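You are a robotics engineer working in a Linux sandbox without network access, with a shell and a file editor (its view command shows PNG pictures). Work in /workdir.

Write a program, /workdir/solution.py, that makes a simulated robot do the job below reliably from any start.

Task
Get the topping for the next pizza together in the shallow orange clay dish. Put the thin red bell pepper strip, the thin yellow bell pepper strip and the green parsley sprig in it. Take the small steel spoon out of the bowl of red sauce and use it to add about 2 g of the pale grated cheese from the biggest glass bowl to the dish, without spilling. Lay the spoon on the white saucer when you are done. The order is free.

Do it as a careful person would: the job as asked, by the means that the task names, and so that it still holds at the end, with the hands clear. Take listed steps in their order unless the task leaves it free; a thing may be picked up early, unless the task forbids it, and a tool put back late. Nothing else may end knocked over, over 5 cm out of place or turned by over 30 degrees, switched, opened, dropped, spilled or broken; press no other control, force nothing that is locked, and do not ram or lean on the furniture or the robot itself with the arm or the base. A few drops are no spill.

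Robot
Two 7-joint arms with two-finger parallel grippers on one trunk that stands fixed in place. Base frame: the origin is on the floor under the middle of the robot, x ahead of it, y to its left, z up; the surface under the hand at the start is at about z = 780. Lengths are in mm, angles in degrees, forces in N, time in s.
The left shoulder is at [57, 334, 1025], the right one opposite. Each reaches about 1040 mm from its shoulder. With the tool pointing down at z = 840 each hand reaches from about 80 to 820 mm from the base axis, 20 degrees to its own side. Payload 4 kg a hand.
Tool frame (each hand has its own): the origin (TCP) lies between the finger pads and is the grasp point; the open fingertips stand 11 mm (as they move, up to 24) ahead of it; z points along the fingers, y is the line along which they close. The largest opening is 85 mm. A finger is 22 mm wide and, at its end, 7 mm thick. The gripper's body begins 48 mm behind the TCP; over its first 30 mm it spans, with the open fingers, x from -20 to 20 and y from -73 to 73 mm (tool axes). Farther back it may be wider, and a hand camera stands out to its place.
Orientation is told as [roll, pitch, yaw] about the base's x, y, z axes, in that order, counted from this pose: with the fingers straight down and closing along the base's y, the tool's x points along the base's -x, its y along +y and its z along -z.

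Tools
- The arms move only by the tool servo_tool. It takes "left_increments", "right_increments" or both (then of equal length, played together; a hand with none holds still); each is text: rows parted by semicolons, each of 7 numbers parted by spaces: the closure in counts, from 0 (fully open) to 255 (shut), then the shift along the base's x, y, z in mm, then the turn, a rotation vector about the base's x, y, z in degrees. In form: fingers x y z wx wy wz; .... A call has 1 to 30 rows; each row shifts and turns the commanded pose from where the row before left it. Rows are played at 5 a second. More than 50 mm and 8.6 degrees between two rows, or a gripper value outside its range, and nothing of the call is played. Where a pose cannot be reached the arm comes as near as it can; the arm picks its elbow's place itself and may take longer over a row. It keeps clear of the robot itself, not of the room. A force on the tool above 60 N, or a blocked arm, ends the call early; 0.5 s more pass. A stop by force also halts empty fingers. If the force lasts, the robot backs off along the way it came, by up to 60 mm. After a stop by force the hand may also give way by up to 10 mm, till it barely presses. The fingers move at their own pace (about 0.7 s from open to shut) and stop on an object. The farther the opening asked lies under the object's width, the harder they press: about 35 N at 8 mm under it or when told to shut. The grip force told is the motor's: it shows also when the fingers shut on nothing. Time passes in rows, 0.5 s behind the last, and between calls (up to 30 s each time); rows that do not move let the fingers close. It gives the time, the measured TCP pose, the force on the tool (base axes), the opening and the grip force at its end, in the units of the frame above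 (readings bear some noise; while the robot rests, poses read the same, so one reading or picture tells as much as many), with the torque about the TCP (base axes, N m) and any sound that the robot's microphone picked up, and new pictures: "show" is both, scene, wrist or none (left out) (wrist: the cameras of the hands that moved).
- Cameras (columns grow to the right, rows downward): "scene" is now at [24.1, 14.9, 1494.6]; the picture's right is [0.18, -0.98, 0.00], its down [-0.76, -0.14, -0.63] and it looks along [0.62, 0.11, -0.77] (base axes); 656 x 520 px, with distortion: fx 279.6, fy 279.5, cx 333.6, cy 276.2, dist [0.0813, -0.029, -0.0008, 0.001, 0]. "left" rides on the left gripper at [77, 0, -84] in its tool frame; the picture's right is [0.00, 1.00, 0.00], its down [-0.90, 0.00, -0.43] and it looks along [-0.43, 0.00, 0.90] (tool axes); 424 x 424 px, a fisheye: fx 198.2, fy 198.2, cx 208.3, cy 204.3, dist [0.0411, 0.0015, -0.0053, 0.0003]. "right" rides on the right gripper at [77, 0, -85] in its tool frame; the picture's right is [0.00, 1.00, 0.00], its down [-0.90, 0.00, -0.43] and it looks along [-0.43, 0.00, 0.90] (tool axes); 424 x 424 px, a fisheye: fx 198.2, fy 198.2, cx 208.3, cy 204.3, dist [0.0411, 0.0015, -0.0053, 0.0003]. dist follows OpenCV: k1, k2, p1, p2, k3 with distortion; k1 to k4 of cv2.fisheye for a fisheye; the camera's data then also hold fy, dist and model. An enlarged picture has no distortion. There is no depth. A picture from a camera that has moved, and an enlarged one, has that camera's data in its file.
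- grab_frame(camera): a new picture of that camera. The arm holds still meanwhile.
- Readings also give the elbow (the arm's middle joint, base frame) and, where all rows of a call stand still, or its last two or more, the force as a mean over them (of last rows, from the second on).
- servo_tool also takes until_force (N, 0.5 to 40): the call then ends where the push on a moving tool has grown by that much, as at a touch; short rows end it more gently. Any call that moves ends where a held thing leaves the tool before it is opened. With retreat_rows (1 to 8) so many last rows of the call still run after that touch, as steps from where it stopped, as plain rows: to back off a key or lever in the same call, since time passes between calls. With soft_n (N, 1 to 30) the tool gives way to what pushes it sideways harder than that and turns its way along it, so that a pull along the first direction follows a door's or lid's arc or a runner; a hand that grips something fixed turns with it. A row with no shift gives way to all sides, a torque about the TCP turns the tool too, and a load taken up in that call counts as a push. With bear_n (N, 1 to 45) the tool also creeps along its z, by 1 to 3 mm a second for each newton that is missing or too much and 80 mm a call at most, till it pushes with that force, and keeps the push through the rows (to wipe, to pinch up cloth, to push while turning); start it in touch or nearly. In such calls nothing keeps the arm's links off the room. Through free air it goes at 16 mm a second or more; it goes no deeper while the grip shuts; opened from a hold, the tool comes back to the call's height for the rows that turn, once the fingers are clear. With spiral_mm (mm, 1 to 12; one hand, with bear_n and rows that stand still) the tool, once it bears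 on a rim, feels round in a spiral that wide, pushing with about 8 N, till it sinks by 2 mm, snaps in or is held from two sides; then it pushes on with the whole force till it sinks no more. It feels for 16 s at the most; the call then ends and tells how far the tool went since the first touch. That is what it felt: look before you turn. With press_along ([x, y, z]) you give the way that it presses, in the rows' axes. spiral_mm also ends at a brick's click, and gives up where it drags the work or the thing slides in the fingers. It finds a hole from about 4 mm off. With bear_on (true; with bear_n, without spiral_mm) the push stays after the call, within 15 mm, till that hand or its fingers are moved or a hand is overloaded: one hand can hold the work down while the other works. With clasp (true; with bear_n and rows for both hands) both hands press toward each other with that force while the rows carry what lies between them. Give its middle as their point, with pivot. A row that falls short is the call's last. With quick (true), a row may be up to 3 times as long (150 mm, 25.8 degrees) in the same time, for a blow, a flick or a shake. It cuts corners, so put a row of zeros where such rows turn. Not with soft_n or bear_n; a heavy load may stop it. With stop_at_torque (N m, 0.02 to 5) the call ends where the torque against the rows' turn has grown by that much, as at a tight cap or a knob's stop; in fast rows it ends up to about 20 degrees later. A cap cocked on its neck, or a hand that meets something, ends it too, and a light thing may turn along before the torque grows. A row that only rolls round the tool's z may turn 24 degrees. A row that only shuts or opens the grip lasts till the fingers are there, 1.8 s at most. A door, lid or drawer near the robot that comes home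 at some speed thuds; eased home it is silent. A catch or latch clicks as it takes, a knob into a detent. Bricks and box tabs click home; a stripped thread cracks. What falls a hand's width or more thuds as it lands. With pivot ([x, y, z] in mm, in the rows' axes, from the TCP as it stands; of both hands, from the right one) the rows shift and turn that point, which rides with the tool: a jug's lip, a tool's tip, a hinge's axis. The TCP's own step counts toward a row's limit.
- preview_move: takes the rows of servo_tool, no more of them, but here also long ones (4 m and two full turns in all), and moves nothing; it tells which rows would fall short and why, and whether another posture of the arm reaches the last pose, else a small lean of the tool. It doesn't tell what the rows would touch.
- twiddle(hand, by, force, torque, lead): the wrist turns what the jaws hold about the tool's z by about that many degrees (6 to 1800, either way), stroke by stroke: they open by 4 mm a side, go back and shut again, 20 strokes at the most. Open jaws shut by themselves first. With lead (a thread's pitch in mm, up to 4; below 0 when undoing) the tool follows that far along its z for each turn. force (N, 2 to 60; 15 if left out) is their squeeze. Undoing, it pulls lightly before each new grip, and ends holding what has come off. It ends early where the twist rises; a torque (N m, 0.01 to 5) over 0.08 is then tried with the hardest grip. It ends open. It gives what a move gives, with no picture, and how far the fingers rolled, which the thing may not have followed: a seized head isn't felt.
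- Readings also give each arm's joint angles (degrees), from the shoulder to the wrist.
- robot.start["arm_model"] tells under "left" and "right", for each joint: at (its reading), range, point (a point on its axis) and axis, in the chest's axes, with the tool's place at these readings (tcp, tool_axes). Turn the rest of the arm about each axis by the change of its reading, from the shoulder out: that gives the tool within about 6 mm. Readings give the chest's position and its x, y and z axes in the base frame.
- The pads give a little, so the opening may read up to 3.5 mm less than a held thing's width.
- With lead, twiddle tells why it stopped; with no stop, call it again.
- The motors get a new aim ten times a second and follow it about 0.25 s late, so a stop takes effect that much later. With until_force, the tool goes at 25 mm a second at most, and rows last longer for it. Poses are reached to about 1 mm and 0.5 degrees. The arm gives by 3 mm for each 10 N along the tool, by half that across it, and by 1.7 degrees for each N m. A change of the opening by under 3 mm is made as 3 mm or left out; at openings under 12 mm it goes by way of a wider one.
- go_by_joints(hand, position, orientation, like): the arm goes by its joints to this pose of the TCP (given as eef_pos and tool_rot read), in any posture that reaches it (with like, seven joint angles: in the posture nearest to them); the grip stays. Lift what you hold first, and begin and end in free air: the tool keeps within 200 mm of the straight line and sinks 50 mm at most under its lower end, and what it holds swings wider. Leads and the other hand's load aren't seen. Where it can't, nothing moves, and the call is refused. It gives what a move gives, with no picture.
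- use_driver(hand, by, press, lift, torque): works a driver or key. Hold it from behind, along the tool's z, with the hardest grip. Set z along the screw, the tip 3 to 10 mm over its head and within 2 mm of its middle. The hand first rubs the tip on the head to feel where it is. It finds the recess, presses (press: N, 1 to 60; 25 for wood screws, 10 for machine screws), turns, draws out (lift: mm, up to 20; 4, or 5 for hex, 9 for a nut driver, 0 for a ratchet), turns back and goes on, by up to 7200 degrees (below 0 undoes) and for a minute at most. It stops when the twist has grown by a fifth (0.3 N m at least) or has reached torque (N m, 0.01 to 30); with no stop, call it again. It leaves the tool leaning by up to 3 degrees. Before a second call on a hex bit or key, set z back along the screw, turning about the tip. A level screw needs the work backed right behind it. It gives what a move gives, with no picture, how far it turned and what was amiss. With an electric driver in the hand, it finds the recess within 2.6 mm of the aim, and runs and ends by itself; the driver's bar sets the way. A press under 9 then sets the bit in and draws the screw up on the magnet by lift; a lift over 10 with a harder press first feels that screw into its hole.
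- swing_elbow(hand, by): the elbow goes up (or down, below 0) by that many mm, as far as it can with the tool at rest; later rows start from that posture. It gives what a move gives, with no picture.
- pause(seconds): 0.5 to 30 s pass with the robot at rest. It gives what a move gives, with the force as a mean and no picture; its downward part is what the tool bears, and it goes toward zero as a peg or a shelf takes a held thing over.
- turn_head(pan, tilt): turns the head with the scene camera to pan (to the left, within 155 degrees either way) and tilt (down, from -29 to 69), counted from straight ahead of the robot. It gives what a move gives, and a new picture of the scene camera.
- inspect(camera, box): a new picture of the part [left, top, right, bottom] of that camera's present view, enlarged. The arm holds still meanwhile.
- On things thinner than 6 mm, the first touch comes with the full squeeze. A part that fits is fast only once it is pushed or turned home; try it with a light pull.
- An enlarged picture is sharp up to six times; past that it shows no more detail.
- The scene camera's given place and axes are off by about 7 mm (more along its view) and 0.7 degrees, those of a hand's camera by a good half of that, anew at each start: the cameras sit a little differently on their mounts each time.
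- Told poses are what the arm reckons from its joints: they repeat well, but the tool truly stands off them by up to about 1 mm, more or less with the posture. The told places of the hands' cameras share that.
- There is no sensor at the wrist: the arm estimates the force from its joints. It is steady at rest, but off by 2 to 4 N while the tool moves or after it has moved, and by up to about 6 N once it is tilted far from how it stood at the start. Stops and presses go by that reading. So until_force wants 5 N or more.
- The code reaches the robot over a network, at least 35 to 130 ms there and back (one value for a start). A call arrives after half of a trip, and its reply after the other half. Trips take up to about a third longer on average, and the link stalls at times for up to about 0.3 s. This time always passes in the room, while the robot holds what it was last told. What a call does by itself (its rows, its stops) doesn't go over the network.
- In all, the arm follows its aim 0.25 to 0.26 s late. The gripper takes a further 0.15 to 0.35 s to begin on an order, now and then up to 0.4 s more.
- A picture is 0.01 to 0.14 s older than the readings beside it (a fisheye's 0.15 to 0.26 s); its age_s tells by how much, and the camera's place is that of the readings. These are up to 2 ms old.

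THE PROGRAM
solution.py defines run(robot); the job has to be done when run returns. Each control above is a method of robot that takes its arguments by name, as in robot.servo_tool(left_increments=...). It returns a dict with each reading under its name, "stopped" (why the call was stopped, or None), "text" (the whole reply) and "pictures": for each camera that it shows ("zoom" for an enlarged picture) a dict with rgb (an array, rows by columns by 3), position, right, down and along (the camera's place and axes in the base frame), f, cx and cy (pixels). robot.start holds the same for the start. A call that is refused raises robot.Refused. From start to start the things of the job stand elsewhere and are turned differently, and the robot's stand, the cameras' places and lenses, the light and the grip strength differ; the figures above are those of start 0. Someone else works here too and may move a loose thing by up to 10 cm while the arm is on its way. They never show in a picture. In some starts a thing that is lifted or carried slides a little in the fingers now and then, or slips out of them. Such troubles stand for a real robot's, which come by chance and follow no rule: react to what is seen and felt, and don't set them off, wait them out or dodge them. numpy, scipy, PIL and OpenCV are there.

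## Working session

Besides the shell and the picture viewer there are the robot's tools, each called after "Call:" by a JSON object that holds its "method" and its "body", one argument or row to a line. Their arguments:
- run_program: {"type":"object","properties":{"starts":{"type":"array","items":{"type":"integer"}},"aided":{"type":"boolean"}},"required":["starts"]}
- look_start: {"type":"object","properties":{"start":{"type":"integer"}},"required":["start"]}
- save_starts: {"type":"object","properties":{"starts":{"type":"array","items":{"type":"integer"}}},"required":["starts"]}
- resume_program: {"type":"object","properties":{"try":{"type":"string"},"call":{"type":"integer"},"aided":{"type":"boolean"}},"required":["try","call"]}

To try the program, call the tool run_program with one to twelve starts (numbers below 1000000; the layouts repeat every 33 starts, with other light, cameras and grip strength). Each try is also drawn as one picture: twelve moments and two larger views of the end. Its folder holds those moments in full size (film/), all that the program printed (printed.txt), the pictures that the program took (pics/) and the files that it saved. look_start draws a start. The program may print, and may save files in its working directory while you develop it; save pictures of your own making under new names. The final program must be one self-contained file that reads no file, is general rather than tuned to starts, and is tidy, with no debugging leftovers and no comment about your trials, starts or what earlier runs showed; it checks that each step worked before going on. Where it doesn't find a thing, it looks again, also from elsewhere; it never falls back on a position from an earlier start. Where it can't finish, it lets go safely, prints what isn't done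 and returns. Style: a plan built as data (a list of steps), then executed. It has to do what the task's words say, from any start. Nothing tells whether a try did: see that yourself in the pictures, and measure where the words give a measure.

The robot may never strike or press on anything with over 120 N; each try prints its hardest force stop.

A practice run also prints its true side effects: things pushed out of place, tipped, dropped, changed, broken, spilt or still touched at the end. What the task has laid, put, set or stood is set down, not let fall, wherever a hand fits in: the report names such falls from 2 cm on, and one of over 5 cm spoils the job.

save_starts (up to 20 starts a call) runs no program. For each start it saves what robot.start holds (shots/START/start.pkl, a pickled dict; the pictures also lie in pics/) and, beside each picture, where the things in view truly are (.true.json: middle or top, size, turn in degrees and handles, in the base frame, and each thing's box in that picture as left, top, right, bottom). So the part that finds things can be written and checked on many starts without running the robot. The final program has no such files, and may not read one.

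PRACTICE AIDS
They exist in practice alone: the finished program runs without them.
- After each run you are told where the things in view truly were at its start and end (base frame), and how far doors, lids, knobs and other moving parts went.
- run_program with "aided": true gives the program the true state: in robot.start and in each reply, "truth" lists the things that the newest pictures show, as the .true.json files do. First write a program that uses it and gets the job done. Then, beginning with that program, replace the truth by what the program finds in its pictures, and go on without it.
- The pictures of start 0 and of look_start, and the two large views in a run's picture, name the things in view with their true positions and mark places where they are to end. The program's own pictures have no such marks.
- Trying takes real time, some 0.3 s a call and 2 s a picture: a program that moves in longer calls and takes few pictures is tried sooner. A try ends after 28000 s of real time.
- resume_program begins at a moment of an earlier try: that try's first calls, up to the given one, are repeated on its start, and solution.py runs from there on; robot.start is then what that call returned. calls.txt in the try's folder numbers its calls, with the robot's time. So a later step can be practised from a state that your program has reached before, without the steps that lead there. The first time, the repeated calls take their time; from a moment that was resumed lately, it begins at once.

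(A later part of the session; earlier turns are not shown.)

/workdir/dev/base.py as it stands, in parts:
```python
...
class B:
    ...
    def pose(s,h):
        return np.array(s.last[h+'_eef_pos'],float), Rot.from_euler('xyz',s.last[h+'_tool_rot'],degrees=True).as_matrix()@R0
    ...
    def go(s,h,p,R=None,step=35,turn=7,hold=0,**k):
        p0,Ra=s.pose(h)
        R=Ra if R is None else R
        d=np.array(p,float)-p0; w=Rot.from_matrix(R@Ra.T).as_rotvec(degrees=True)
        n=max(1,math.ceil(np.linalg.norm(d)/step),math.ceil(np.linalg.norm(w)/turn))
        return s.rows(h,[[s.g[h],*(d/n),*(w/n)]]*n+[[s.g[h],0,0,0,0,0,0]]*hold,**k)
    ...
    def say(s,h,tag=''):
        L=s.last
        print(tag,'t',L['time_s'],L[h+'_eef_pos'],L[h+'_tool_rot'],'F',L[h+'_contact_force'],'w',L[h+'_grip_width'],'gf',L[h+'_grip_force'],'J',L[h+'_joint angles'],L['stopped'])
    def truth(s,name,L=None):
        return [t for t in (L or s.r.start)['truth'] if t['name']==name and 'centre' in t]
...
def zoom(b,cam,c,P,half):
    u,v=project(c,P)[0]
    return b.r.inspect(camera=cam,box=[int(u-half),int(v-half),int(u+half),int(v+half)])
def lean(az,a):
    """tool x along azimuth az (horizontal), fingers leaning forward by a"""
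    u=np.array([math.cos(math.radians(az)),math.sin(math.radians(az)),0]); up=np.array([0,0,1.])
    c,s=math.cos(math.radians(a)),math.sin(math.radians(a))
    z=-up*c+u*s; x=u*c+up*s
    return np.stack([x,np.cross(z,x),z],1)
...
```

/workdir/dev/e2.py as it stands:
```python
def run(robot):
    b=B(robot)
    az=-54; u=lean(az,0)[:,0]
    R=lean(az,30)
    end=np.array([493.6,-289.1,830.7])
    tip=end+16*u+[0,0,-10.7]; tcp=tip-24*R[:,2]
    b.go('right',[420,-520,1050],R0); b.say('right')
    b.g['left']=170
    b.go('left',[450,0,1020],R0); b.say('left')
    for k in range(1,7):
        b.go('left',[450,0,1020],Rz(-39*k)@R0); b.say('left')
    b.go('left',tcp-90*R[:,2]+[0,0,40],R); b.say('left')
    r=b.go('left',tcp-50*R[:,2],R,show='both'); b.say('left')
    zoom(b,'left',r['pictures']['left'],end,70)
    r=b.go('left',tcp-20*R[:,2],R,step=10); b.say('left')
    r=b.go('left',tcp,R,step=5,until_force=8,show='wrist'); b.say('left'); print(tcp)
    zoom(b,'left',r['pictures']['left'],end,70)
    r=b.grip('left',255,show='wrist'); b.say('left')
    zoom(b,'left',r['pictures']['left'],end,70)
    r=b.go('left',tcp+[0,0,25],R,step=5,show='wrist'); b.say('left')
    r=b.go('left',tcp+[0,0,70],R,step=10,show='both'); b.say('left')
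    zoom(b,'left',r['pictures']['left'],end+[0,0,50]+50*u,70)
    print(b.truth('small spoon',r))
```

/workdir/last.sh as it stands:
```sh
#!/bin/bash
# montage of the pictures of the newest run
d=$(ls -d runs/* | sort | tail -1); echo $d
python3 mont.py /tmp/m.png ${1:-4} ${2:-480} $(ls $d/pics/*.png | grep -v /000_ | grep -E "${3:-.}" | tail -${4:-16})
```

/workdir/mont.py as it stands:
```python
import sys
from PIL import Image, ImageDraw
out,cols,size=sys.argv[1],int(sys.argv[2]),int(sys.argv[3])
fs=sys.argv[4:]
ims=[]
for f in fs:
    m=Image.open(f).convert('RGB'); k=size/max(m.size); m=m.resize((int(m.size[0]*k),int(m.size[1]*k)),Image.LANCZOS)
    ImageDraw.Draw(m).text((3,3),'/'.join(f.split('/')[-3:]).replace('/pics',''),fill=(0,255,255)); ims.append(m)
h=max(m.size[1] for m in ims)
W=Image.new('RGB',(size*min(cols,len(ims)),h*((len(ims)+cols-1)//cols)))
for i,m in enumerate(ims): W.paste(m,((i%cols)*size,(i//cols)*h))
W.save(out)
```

Call:
{"method": "run_program", "body": {
  "starts": [0],
  "aided": true
}}

```text
start 0: the program ran to its end; ended at 24 s after 25 calls; force stops 0; side effects: none; picture: runs/003_start0/film.png
truly, at the start (base frame, mm): bell pepper strip middle [384.0, 206.0, 782.0], turned -28.0 degrees; clay dish middle [590.0, -140.0, 793.0], turned -90.0 degrees; bell pepper strip middle [486.0, -59.0, 782.0], turned 100.0 degrees; parsley sprig middle [398.0, -5.0, 784.0], turned -61.0 degrees; small spoon middle [518.0, -324.0, 806.0], turned 126.0 degrees; grated cheese bowl middle [511.0, 73.0, 807.0], turned -55.0 degrees; saucer top [506.0, 334.0, 784.0], turned 150.0 degrees; pizza sauce bowl middle [530.0, -340.0, 799.0], turned 90.0 degrees; diced tomato bowl middle [721.0, -228.0, 799.0], turned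 -90.0 degrees; sweetcorn bowl middle [705.0, -306.0, 799.0], turned -90.0 degrees; saucer middle [506.0, 334.0, 788.0], turned 150.0 degrees; olive bowl middle [828.0, -255.0, 803.0], turned -90.0 degrees; pizza seasoning bowl middle [830.0, -85.0, 795.0], turned -90.0 degrees; chilli flake bowl middle [773.0, 18.0, 795.0], turned -90.0 degrees; bread slice middle [776.0, -476.0, 813.0]
truly, at the end (base frame, mm): bell pepper strip middle [384.0, 206.0, 782.0], turned -28.0 degrees; clay dish middle [590.0, -140.0, 793.0], turned -90.0 degrees; parsley sprig middle [398.0, -5.0, 784.0], turned -61.0 degrees; small spoon middle [518.0, -324.0, 806.0], turned 126.0 degrees; grated cheese bowl middle [511.0, 73.0, 807.0], turned -55.0 degrees; saucer top [506.0, 334.0, 784.0], turned 150.0 degrees; pizza sauce bowl middle [530.0, -340.0, 799.0], turned 90.0 degrees; chilli flake bowl middle [773.0, 18.0, 795.0], turned -90.0 degrees; saucer middle [506.0, 334.0, 788.0], turned 150.0 degrees; diced tomato bowl middle [721.0, -228.0, 799.0], turned -90.0 degrees; bread slice middle [776.0, -476.0, 813.0]; sweetcorn bowl middle [705.0, -306.0, 799.0], turned -90.0 degrees
 t 3.3 [420.5, -518.9, 1050.6] [-0.1, -0.1, 0.0] F [-1.3, 0.9, -0.9] w 85.2 gf 0.1 J [-75.8, 40.7, -90.0, 88.1, 40.8, 91.3, 167.0] None
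 t 5.5 [449.7, 0.1, 1019.2] [0.0, -0.1, 0.1] F [-0.7, 0.9, 1.4] w 28.4 gf 0.0 J [9.4, 42.2, -63.8, 71.7, 37.2, 87.2, 111.9] None
 t 7.3 [450.2, 0.7, 1020.5] [0.1, -0.1, -38.9] F [0.8, 0.0, -0.2] w 28.4 gf 0.1 J [7.3, 46.5, -73.2, 71.4, 44.1, 91.3, 146.4] None
 t 9.1 [450.5, -0.7, 1020.0] [-0.1, 0.0, -78.2] F [1.2, 0.7, 1.1] w 28.4 gf 0.1 J [6.7, 59.1, -95.7, 71.0, 61.7, 104.4, 175.3] None
 t 10.2 [449.7, 0.0, 1019.7] [-0.1, 0.1, -84.8] F [0.5, 0.0, 1.2] w 28.4 gf 0.1 J [10.0, 69.2, -112.9, 71.3, 75.6, 117.4, 175.6] None
 t 11.0 [448.7, -0.0, 1019.8] [-0.1, 0.1, -84.7] F [0.1, 1.0, 1.5] w 28.4 gf 0.0 J [10.0, 69.2, -112.9, 71.5, 75.5, 117.3, 175.4] None
 t 11.8 [447.7, -0.4, 1018.8] [0.4, 0.1, -85.2] F [1.4, 1.8, 0.0] w 28.4 gf 0.0 J [10.0, 69.2, -112.8, 72.2, 75.6, 117.2, 175.4] None
 t 12.6 [447.7, -0.4, 1018.9] [0.4, 0.1, -85.2] F [1.3, 1.7, 0.0] w 28.4 gf 0.0 J [10.0, 69.2, -112.8, 72.2, 75.6, 117.2, 175.4] None
 t 13.4 [446.6, -0.7, 1017.8] [0.4, 0.1, -85.7] F [1.2, 0.6, 0.4] w 28.4 gf 0.0 J [10.0, 69.3, -112.9, 72.5, 75.6, 117.1, 175.7] None
 t 14.2 [445.9, -1.8, 1017.7] [0.4, 0.1, -85.7] F [0.9, 0.7, 0.1] w 28.4 gf 0.0 J [10.1, 69.2, -112.8, 72.4, 75.6, 117.1, 175.5] None
 t 15.9 [444.0, -2.9, 1015.5] [1.0, -0.2, -86.8] F [0.3, 1.7, 1.5] w 28.4 gf 0.0 J [10.3, 69.9, -113.8, 73.7, 76.5, 117.3, 175.4] None
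 t 18.4 [442.0, -5.1, 1012.6] [1.9, -0.1, -87.8] F [-0.3, 1.3, -0.2] w 28.4 gf 0.0 J [10.8, 70.5, -114.5, 74.9, 77.8, 117.7, 175.3] None
[ 495.95114101 -292.33606798  840.78460969]
 t 20.0 [442.5, -6.3, 1012.7] [1.9, -0.1, -87.8] F [-0.1, 1.4, 1.2] w 0.0 gf 25.7 J [10.9, 70.5, -114.3, 74.7, 77.8, 117.6, 175.4] None
 t 22.6 [439.6, -9.5, 1009.6] [2.8, -0.3, -88.9] F [1.1, 2.1, 0.9] w 0.0 gf 26.1 J [11.0, 70.5, -114.1, 76.0, 78.1, 116.9, 175.5] None
 t 24.2 [437.7, -10.2, 1008.6] [3.1, -0.3, -89.8] F [0.3, 1.2, 0.7] w 0.0 gf 25.6 J [11.4, 71.0, -114.7, 76.6, 78.8, 117.4, 175.6] None
[{'name': 'small spoon', 'centre': [518.0, -324.0, 806.0], 'size': [96.0, 24.0, 12.0], 'yaw': 126.0, 'tilt': 24, 'foot_top_z': [781.0, 831.0]}]
```

```bash
cd /workdir; ./last.sh
```

```text
runs/003_start0
```

View /tmp/m.png

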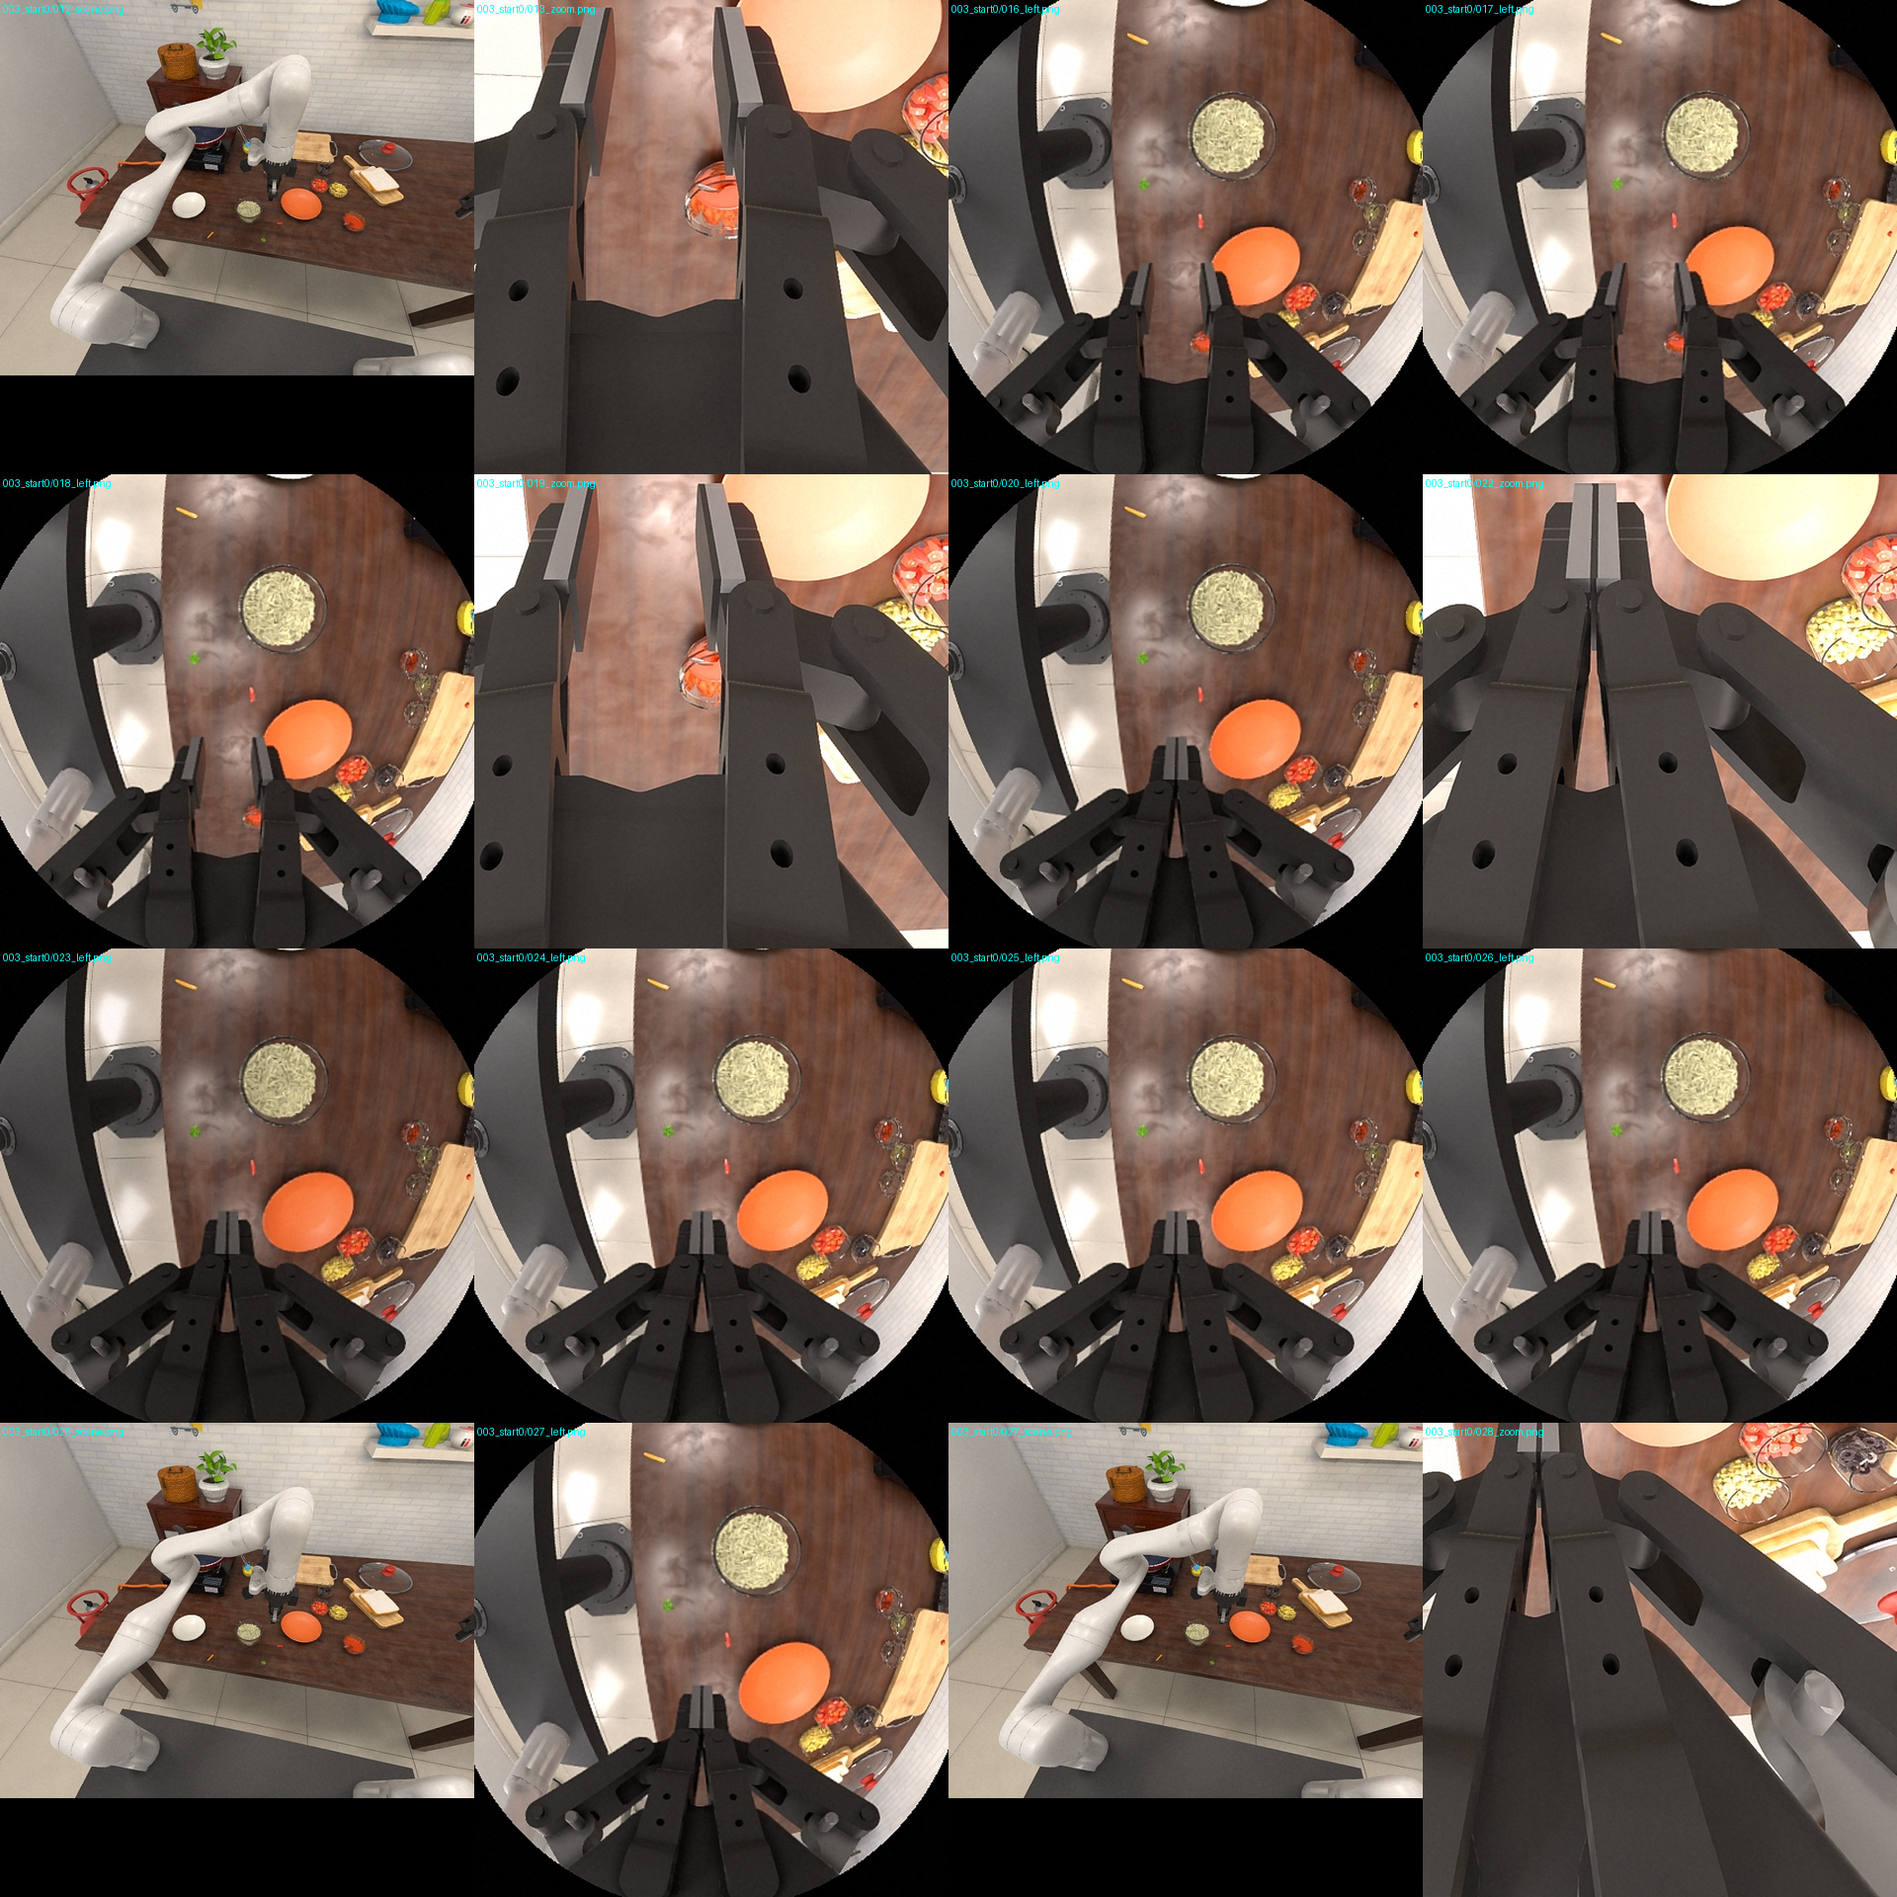

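```bash
cd /workdir; sed -i 's/for k in range(1,7):/for k in range(1,3):/; s/Rz(-39\*k)/Rz(63*k)/' dev/e2.py; cat dev/base.py dev/e2.py > solution.py
```

```text
(no output)
```

Call:
{"method": "run_program", "body": {
  "starts": [0],
  "aided": true
}}

```text
start 0: the program ran to its end; ended at 22 s after 15 calls; force stops 0; side effects: sauce spoon is still touched; picture: runs/004_start0/film.png
truly, at the start (base frame, mm): bell pepper strip middle [384.0, 206.0, 782.0], turned -28.0 degrees; clay dish middle [590.0, -140.0, 793.0], turned -90.0 degrees; bell pepper strip middle [486.0, -59.0, 782.0], turned 100.0 degrees; parsley sprig middle [398.0, -5.0, 784.0], turned -61.0 degrees; small spoon middle [518.0, -324.0, 806.0], turned 126.0 degrees; grated cheese bowl middle [511.0, 73.0, 807.0], turned -55.0 degrees; saucer top [506.0, 334.0, 784.0], turned 150.0 degrees; pizza sauce bowl middle [530.0, -340.0, 799.0], turned 90.0 degrees; diced tomato bowl middle [721.0, -228.0, 799.0], turned -90.0 degrees; sweetcorn bowl middle [705.0, -306.0, 799.0], turned -90.0 degrees; saucer middle [506.0, 334.0, 788.0], turned 150.0 degrees; olive bowl middle [828.0, -255.0, 803.0], turned -90.0 degrees; pizza seasoning bowl middle [830.0, -85.0, 795.0], turned -90.0 degrees; chilli flake bowl middle [773.0, 18.0, 795.0], turned -90.0 degrees; bread slice middle [776.0, -476.0, 813.0]
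truly, at the end (base frame, mm): bell pepper strip middle [384.0, 206.0, 782.0], turned -28.0 degrees; clay dish middle [590.0, -140.0, 793.0], turned -90.0 degrees; bell pepper strip middle [486.0, -59.0, 782.0], turned 100.0 degrees; parsley sprig middle [398.0, -5.0, 784.0], turned -61.0 degrees; small spoon middle [519.0, -323.0, 876.0], turned 127.0 degrees; grated cheese bowl middle [511.0, 73.0, 807.0], turned -55.0 degrees; pizza sauce bowl middle [530.0, -340.0, 799.0], turned 90.0 degrees; sweetcorn bowl middle [705.0, -306.0, 799.0], turned -90.0 degrees; diced tomato bowl middle [721.0, -228.0, 799.0], turned -90.0 degrees; bread slice middle [776.0, -476.0, 813.0]; olive bowl middle [828.0, -255.0, 803.0], turned -90.0 degrees; serving board middle [814.0, -444.0, 788.0], turned -61.0 degrees; bread slice middle [794.0, -458.0, 800.0]; pizza seasoning bowl middle [830.0, -85.0, 795.0], turned -90.0 degrees; chilli flake bowl middle [773.0, 18.0, 795.0], turned -90.0 degrees; oregano bowl middle [835.0, -23.0, 795.0], turned -90.0 degrees
 t 3.3 [420.0, -520.0, 1050.4] [-0.1, -0.1, 0.0] F [-0.7, 0.6, -0.8] w 85.2 gf 0.0 J [-75.9, 40.7, -90.0, 88.1, 40.8, 91.4, 167.1] None
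 t 5.5 [449.7, 0.3, 1019.3] [0.2, 0.1, 0.1] F [-0.7, 1.0, 0.9] w 28.4 gf 0.2 J [9.6, 42.4, -63.7, 71.4, 37.2, 87.5, 112.0] None
 t 7.9 [449.2, 0.2, 1021.3] [0.0, -0.2, 62.9] F [0.7, 2.0, 0.1] w 28.4 gf 0.0 J [14.5, 36.8, -49.5, 71.6, 27.5, 83.4, 56.1] None
 t 10.5 [450.3, -0.1, 1019.8] [0.0, -0.1, 125.8] F [-0.3, 1.4, 0.2] w 28.4 gf 0.0 J [21.7, 32.8, -33.3, 71.8, 17.6, 80.5, 0.6] None
 t 12.8 [469.8, -255.9, 959.1] [-0.1, 30.1, 126.1] F [-1.2, 1.5, -0.4] w 28.4 gf 0.0 J [41.7, 42.8, -26.3, 72.0, 30.0, 40.7, -21.2] None
 t 14.0 [481.1, -272.4, 884.4] [-0.1, 30.1, 126.1] F [-0.2, 0.4, 2.0] w 28.4 gf 0.0 J [43.2, 49.8, -24.0, 72.5, 34.8, 33.5, -25.4] None
 t 15.6 [490.1, -283.7, 857.6] [-0.1, 30.1, 126.1] F [-0.9, 1.0, 2.9] w 28.4 gf 0.0 J [44.1, 53.4, -22.9, 70.1, 35.4, 32.1, -25.3] None
 t 17.0 [495.9, -293.0, 840.3] [0.4, 29.9, 125.9] F [-0.1, 0.2, 2.3] w 28.4 gf 0.0 J [44.1, 56.2, -23.3, 67.5, 35.2, 32.1, -23.9] None
[ 495.95114101 -292.33606798  840.78460969]
 t 18.5 [496.0, -292.9, 840.6] [0.4, 29.9, 125.9] F [-0.1, 0.2, 2.6] w 6.4 gf 34.3 J [44.1, 56.1, -23.3, 67.5, 35.2, 32.0, -23.9] None
 t 20.4 [495.9, -292.5, 866.4] [-0.1, 30.1, 126.1] F [-0.2, 0.6, 0.0] w 6.4 gf 33.8 J [44.3, 54.1, -23.6, 66.7, 34.5, 34.7, -23.7] None
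 t 22.0 [496.1, -292.2, 910.8] [-0.1, 30.1, 126.1] F [-0.6, 0.2, 0.4] w 6.4 gf 33.6 J [43.6, 51.4, -25.6, 63.9, 32.5, 40.2, -21.1] None
[{'name': 'small spoon', 'centre': [519.0, -323.0, 876.0], 'size': [96.0, 24.0, 12.0], 'yaw': 127.0, 'tilt': 24, 'foot_top_z': [851.0, 901.0]}]
```

```bash
cd /workdir; ./last.sh
```

```text
runs/004_start0
```

View /tmp/m.png

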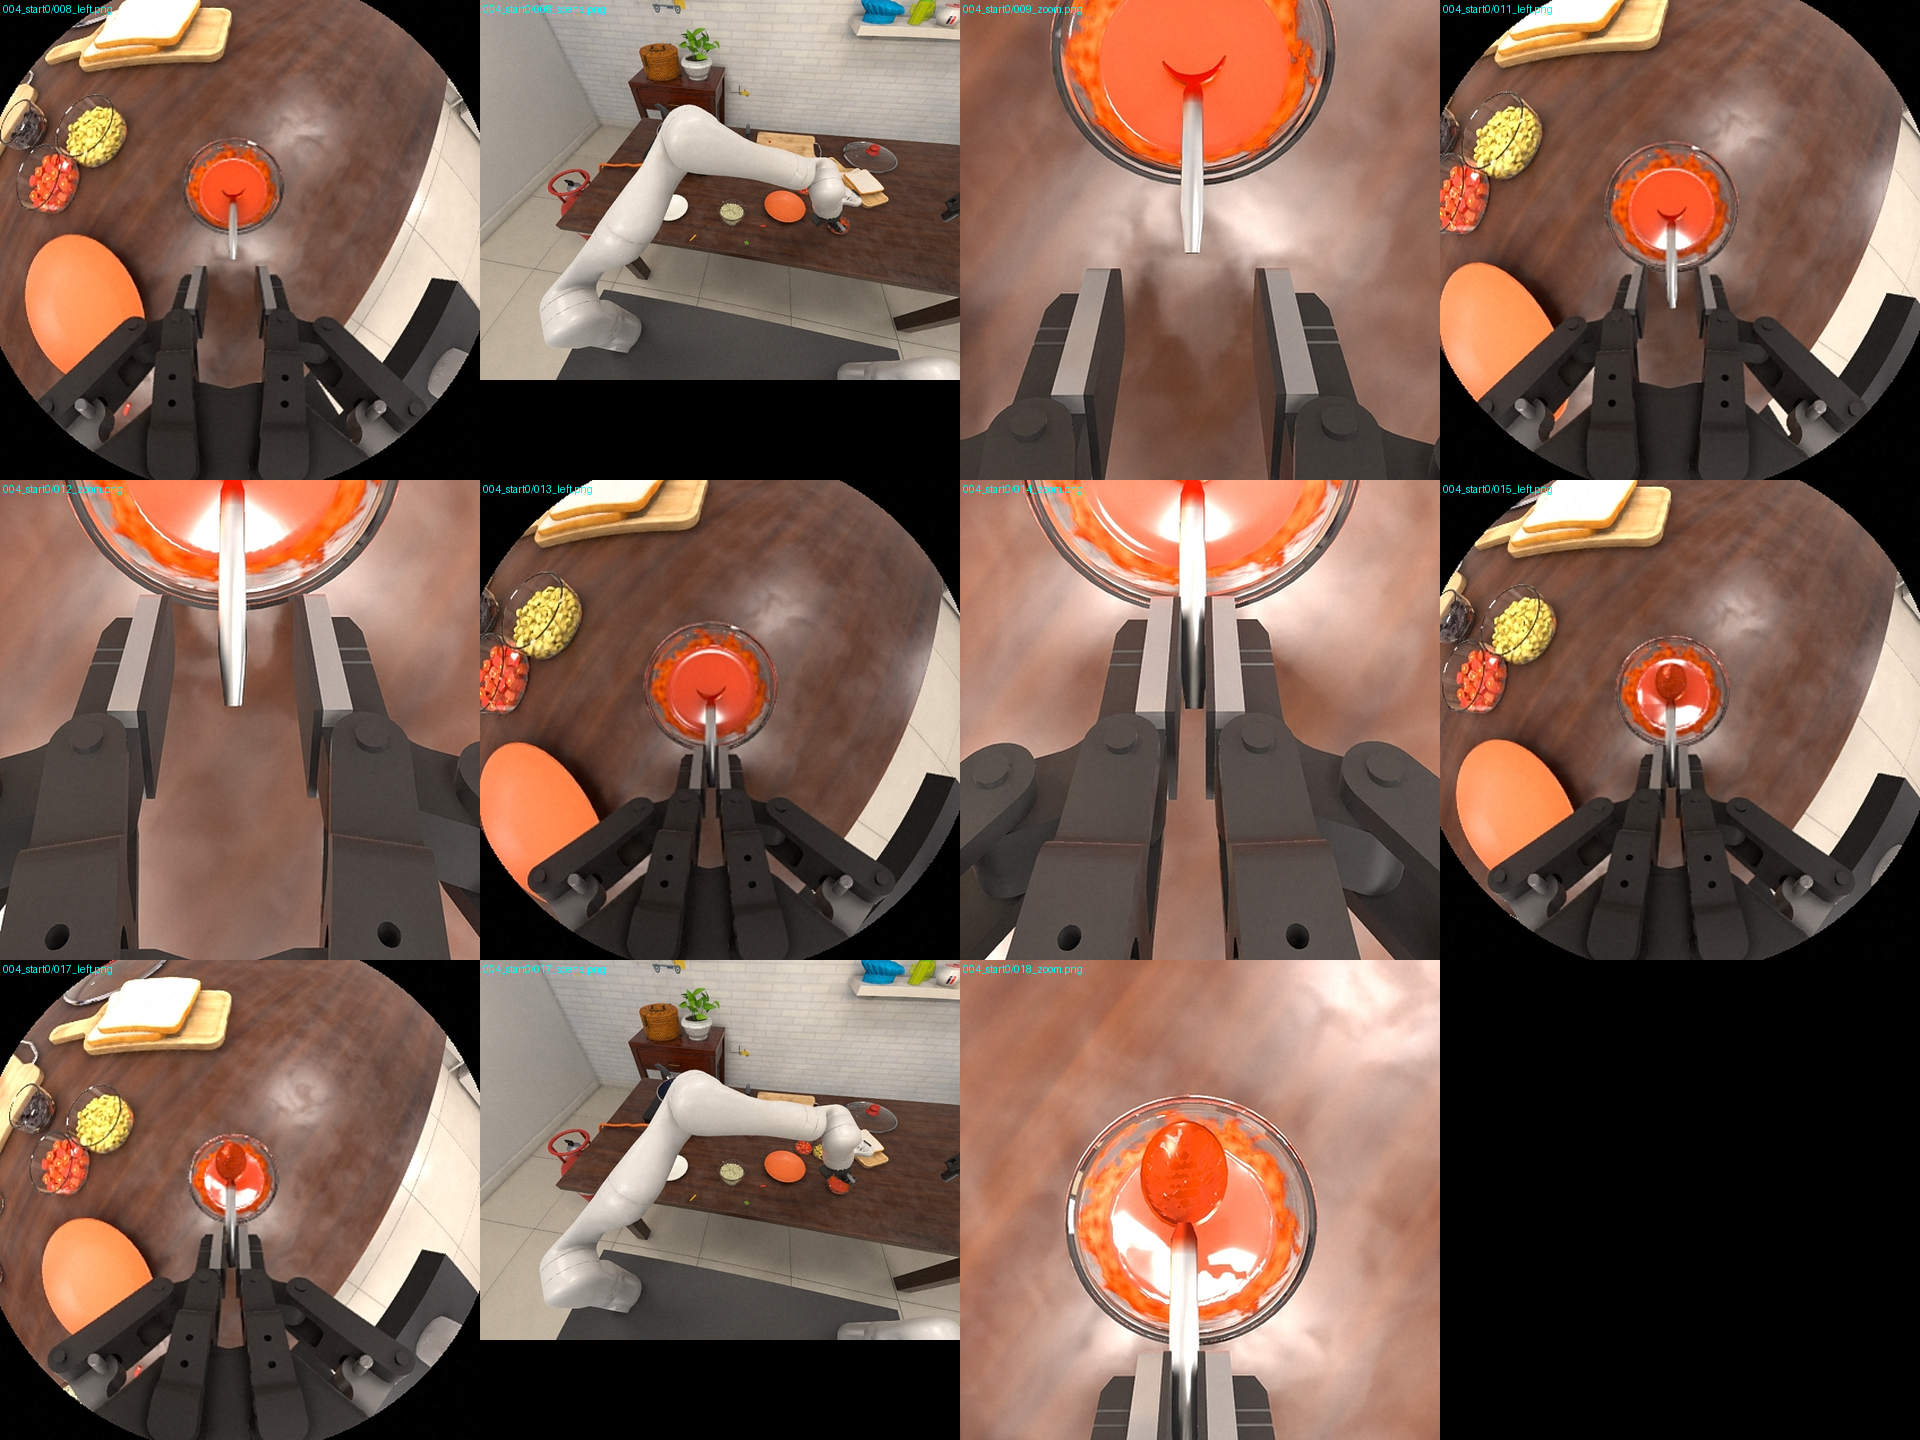

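```bash
cd /workdir; cat > dev/e3.py <<'E'
def run(robot):
    b=B(robot); b.g['left']=255
    p,R=b.pose('left')
    b.go('left',[480,-200,1000],R); b.say('left')
    P=np.array([400,100,1150.]); d=P-[24,15,1495]; d/=np.linalg.norm(d)
    R=lean(-78,45)
    w=np.cross(R[:,1],-d); R=Rot.from_rotvec(w/np.linalg.norm(w)*math.acos(R[:,1]@-d)).as_matrix()@R
    r=b.go('left',P,R,show='both'); b.say('left')
    t=b.truth('small spoon',r)[0]; print(t)
    zoom(b,'scene',r['pictures']['scene'],t['centre'],45)
    zoom(b,'left',r['pictures']['left'],t['centre'],60)
    b.go('right',[500,-100,950],lean(90,0)); b.say('right')
    r=b.go('right',[511,-40,860],lean(90,75),show='wrist'); b.say('right')
    zoom(b,'right',r['pictures']['right'],[511,73,810],70)
    r=b.go('right',[511,-40,1000],lean(90,75)); b.say('right')
    r=b.go('right',[511,60,870],lean(90,25),show='wrist'); b.say('right')
    zoom(b,'right',r['pictures']['right'],[511,73,810],90)
    zoom(b,'right',r['pictures']['right'],[511,73,810],35)
E
cat dev/base.py dev/e3.py > solution.py
```

```text
(no output)
```

Call:
{"method": "resume_program", "body": {
  "try": "004_start0",
  "call": 14,
  "aided": true
}}

```text
start 0: the program ran to its end; ended at 39 s after 11 calls; force stops 0; side effects: sauce spoon is still touched; picture: runs/005_start0/film.png
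truly, at the start (base frame, mm): bell pepper strip middle [384.0, 206.0, 782.0], turned -28.0 degrees; clay dish middle [590.0, -140.0, 793.0], turned -90.0 degrees; bell pepper strip middle [486.0, -59.0, 782.0], turned 100.0 degrees; parsley sprig middle [398.0, -5.0, 784.0], turned -61.0 degrees; small spoon middle [518.0, -324.0, 806.0], turned 126.0 degrees; grated cheese bowl middle [511.0, 73.0, 807.0], turned -55.0 degrees; saucer top [506.0, 334.0, 784.0], turned 150.0 degrees; pizza sauce bowl middle [530.0, -340.0, 799.0], turned 90.0 degrees; diced tomato bowl middle [721.0, -228.0, 799.0], turned -90.0 degrees; sweetcorn bowl middle [705.0, -306.0, 799.0], turned -90.0 degrees; saucer middle [506.0, 334.0, 788.0], turned 150.0 degrees; olive bowl middle [828.0, -255.0, 803.0], turned -90.0 degrees; pizza seasoning bowl middle [830.0, -85.0, 795.0], turned -90.0 degrees; chilli flake bowl middle [773.0, 18.0, 795.0], turned -90.0 degrees; bread slice middle [776.0, -476.0, 813.0]
truly, at the end (base frame, mm): bell pepper strip middle [384.0, 206.0, 782.0], turned -28.0 degrees; clay dish middle [590.0, -140.0, 793.0], turned -90.0 degrees; parsley sprig middle [398.0, -5.0, 784.0], turned -61.0 degrees; small spoon middle [394.0, 52.0, 1131.0], turned 97.0 degrees; grated cheese bowl middle [511.0, 73.0, 807.0], turned -55.0 degrees; saucer top [506.0, 334.0, 784.0], turned 150.0 degrees; chilli flake bowl middle [773.0, 18.0, 795.0], turned -90.0 degrees; saucer middle [506.0, 334.0, 788.0], turned 150.0 degrees; oregano bowl middle [835.0, -23.0, 795.0], turned -90.0 degrees; pizza seasoning bowl middle [830.0, -85.0, 795.0], turned -90.0 degrees; diced tomato bowl middle [721.0, -228.0, 799.0], turned -90.0 degrees; pizza sauce bowl middle [530.0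, -340.0, 799.0], turned 90.0 degrees; sweetcorn bowl middle [705.0, -306.0, 799.0], turned -90.0 degrees; melted butter bowl middle [937.0, 136.0, 802.0], turned -90.0 degrees; basting brush middle [966.0, 166.0, 831.0], turned 44.0 degrees
 t 23.6 [480.0, -199.6, 999.9] [0.0, 29.9, 125.7] F [0.2, 0.0, 1.6] w 6.4 gf 34.4 J [33.1, 36.5, -31.3, 77.0, 27.1, 42.5, -15.6] None
 t 26.2 [399.8, 99.8, 1150.0] [51.0, 31.6, 136.2] F [-0.3, -0.3, 1.5] w 6.4 gf 34.0 J [-46.2, 44.7, -84.8, 89.3, -12.4, 72.5, 30.8] None
{'name': 'small spoon', 'centre': [395.0, 52.0, 1131.0], 'size': [96.0, 24.0, 12.0], 'yaw': 98.0, 'tilt': 45, 'foot_top_z': [1112.0, 1150.0]}
 t 30.4 [499.0, -100.4, 950.9] [-0.1, 0.2, -89.9] F [-0.8, -0.3, -0.9] w 85.2 gf 0.1 J [0.4, 37.8, -46.9, 83.5, 28.0, 70.8, 39.6] None
 t 34.0 [510.0, -39.1, 859.2] [-0.7, 75.1, -90.8] F [-3.1, -3.3, 1.0] w 85.2 gf 0.0 J [-41.2, 95.4, -77.6, 103.0, 20.0, 26.5, 84.1] None
 t 36.4 [511.9, -40.2, 1000.0] [1.0, 75.1, -89.2] F [-4.6, -4.3, 0.7] w 85.2 gf 0.0 J [-41.9, 80.4, -87.0, 103.7, 12.5, 29.8, 74.2] None
 t 38.8 [511.3, 59.0, 870.3] [-0.5, 24.7, -90.0] F [-1.8, -0.2, -0.4] w 85.2 gf 0.0 J [4.3, 50.1, -46.7, 85.8, 20.5, 41.5, 42.2] None
```

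```bash
cd /workdir; ./last.sh 3 656 . 9; ls runs/005*/pics
```

```text
runs/005_start0
018_left.json
018_left.png
018_scene.json
018_scene.png
020_left.json
020_left.png
020_scene.json
020_scene.png
021_zoom.json
021_zoom.png
022_zoom.json
022_zoom.png
024_right.json
024_right.png
026_zoom.json
026_zoom.png
028_right.json
028_right.png
029_zoom.json
029_zoom.png
030_zoom.json
030_zoom.png
```

View /tmp/m.png

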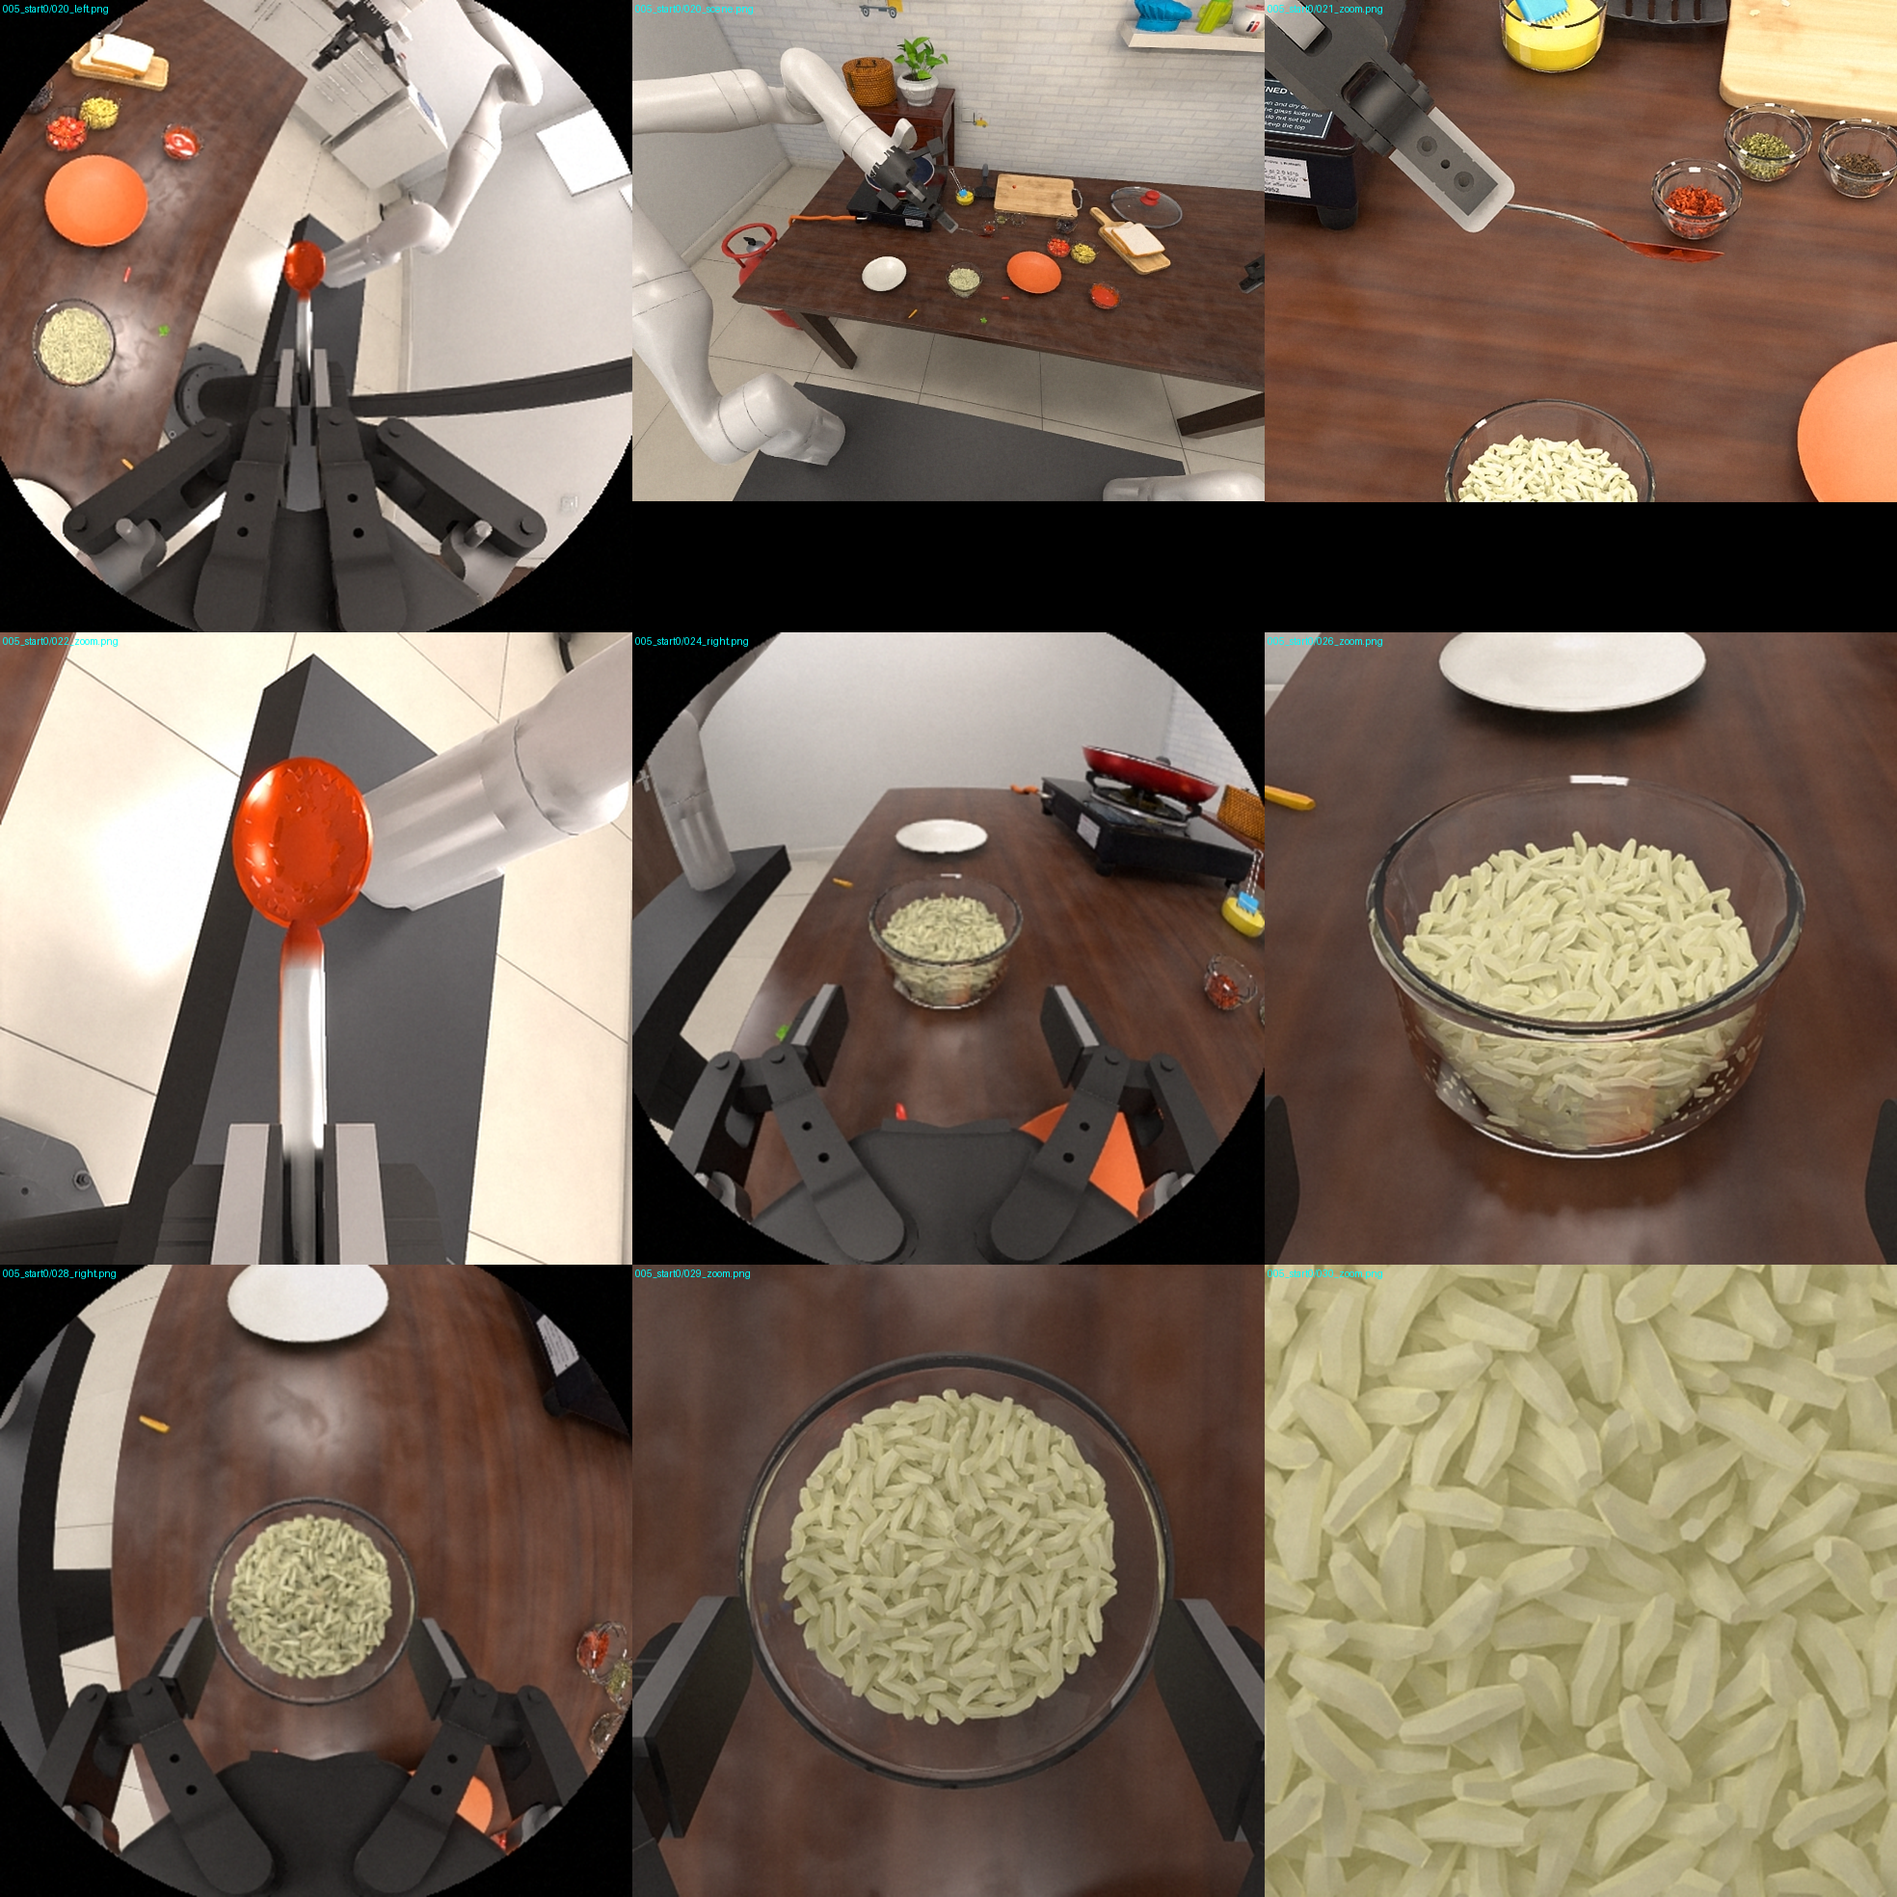

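```bash
cd /workdir; python3 - <<'E'
from PIL import Image
m=Image.open('runs/005_start0/pics/021_zoom.png').crop((120,100,500,300)).resize((1900,1000),Image.LANCZOS); m.save('/tmp/m.png')
E
cat runs/005_start0/pics/{021,022,026,029,030}_zoom.json
```

```text
{"position": [24.1, 14.9, 1494.6], "right": [0.1818, -0.9833, 0.0], "down": [-0.7613, -0.1407, -0.633], "along": [0.6224, 0.115, -0.7742], "f": 1627.1, "cx": 233.0, "cy": 440.7, "age_s": 0.015}{"position": [472.4, 121.9, 1234.5], "right": [-0.7294, -0.1701, 0.6626], "down": [-0.4246, 0.872, -0.2436], "along": [-0.5364, -0.459, -0.7083], "f": 659.7, "cx": 216.6, "cy": 227.8, "age_s": 0.192}{"position": [509.7, -100.0, 956.2], "right": [1.0, -0.0033, -0.0018], "down": [-0.0035, -0.6486, -0.7611], "along": [0.0013, 0.7611, -0.6486], "f": 555.1, "cx": 209.6, "cy": 216.0, "age_s": 0.171}{"position": [511.6, 94.9, 980.0], "right": [1.0, 0.0024, -0.0062], "down": [0.0025, -0.9999, 0.0148], "along": [-0.0062, -0.0148, -0.9999], "f": 393.8, "cx": 212.7, "cy": 155.3, "age_s": 0.162}{"position": [511.6, 94.8, 980.0], "right": [1.0, 0.0021, -0.006], "down": [0.0022, -0.9999, 0.0148], "along": [-0.006, -0.0148, -0.9999], "f": 1161.0, "cx": 213.6, "cy": 79.2, "age_s": 0.192}
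```

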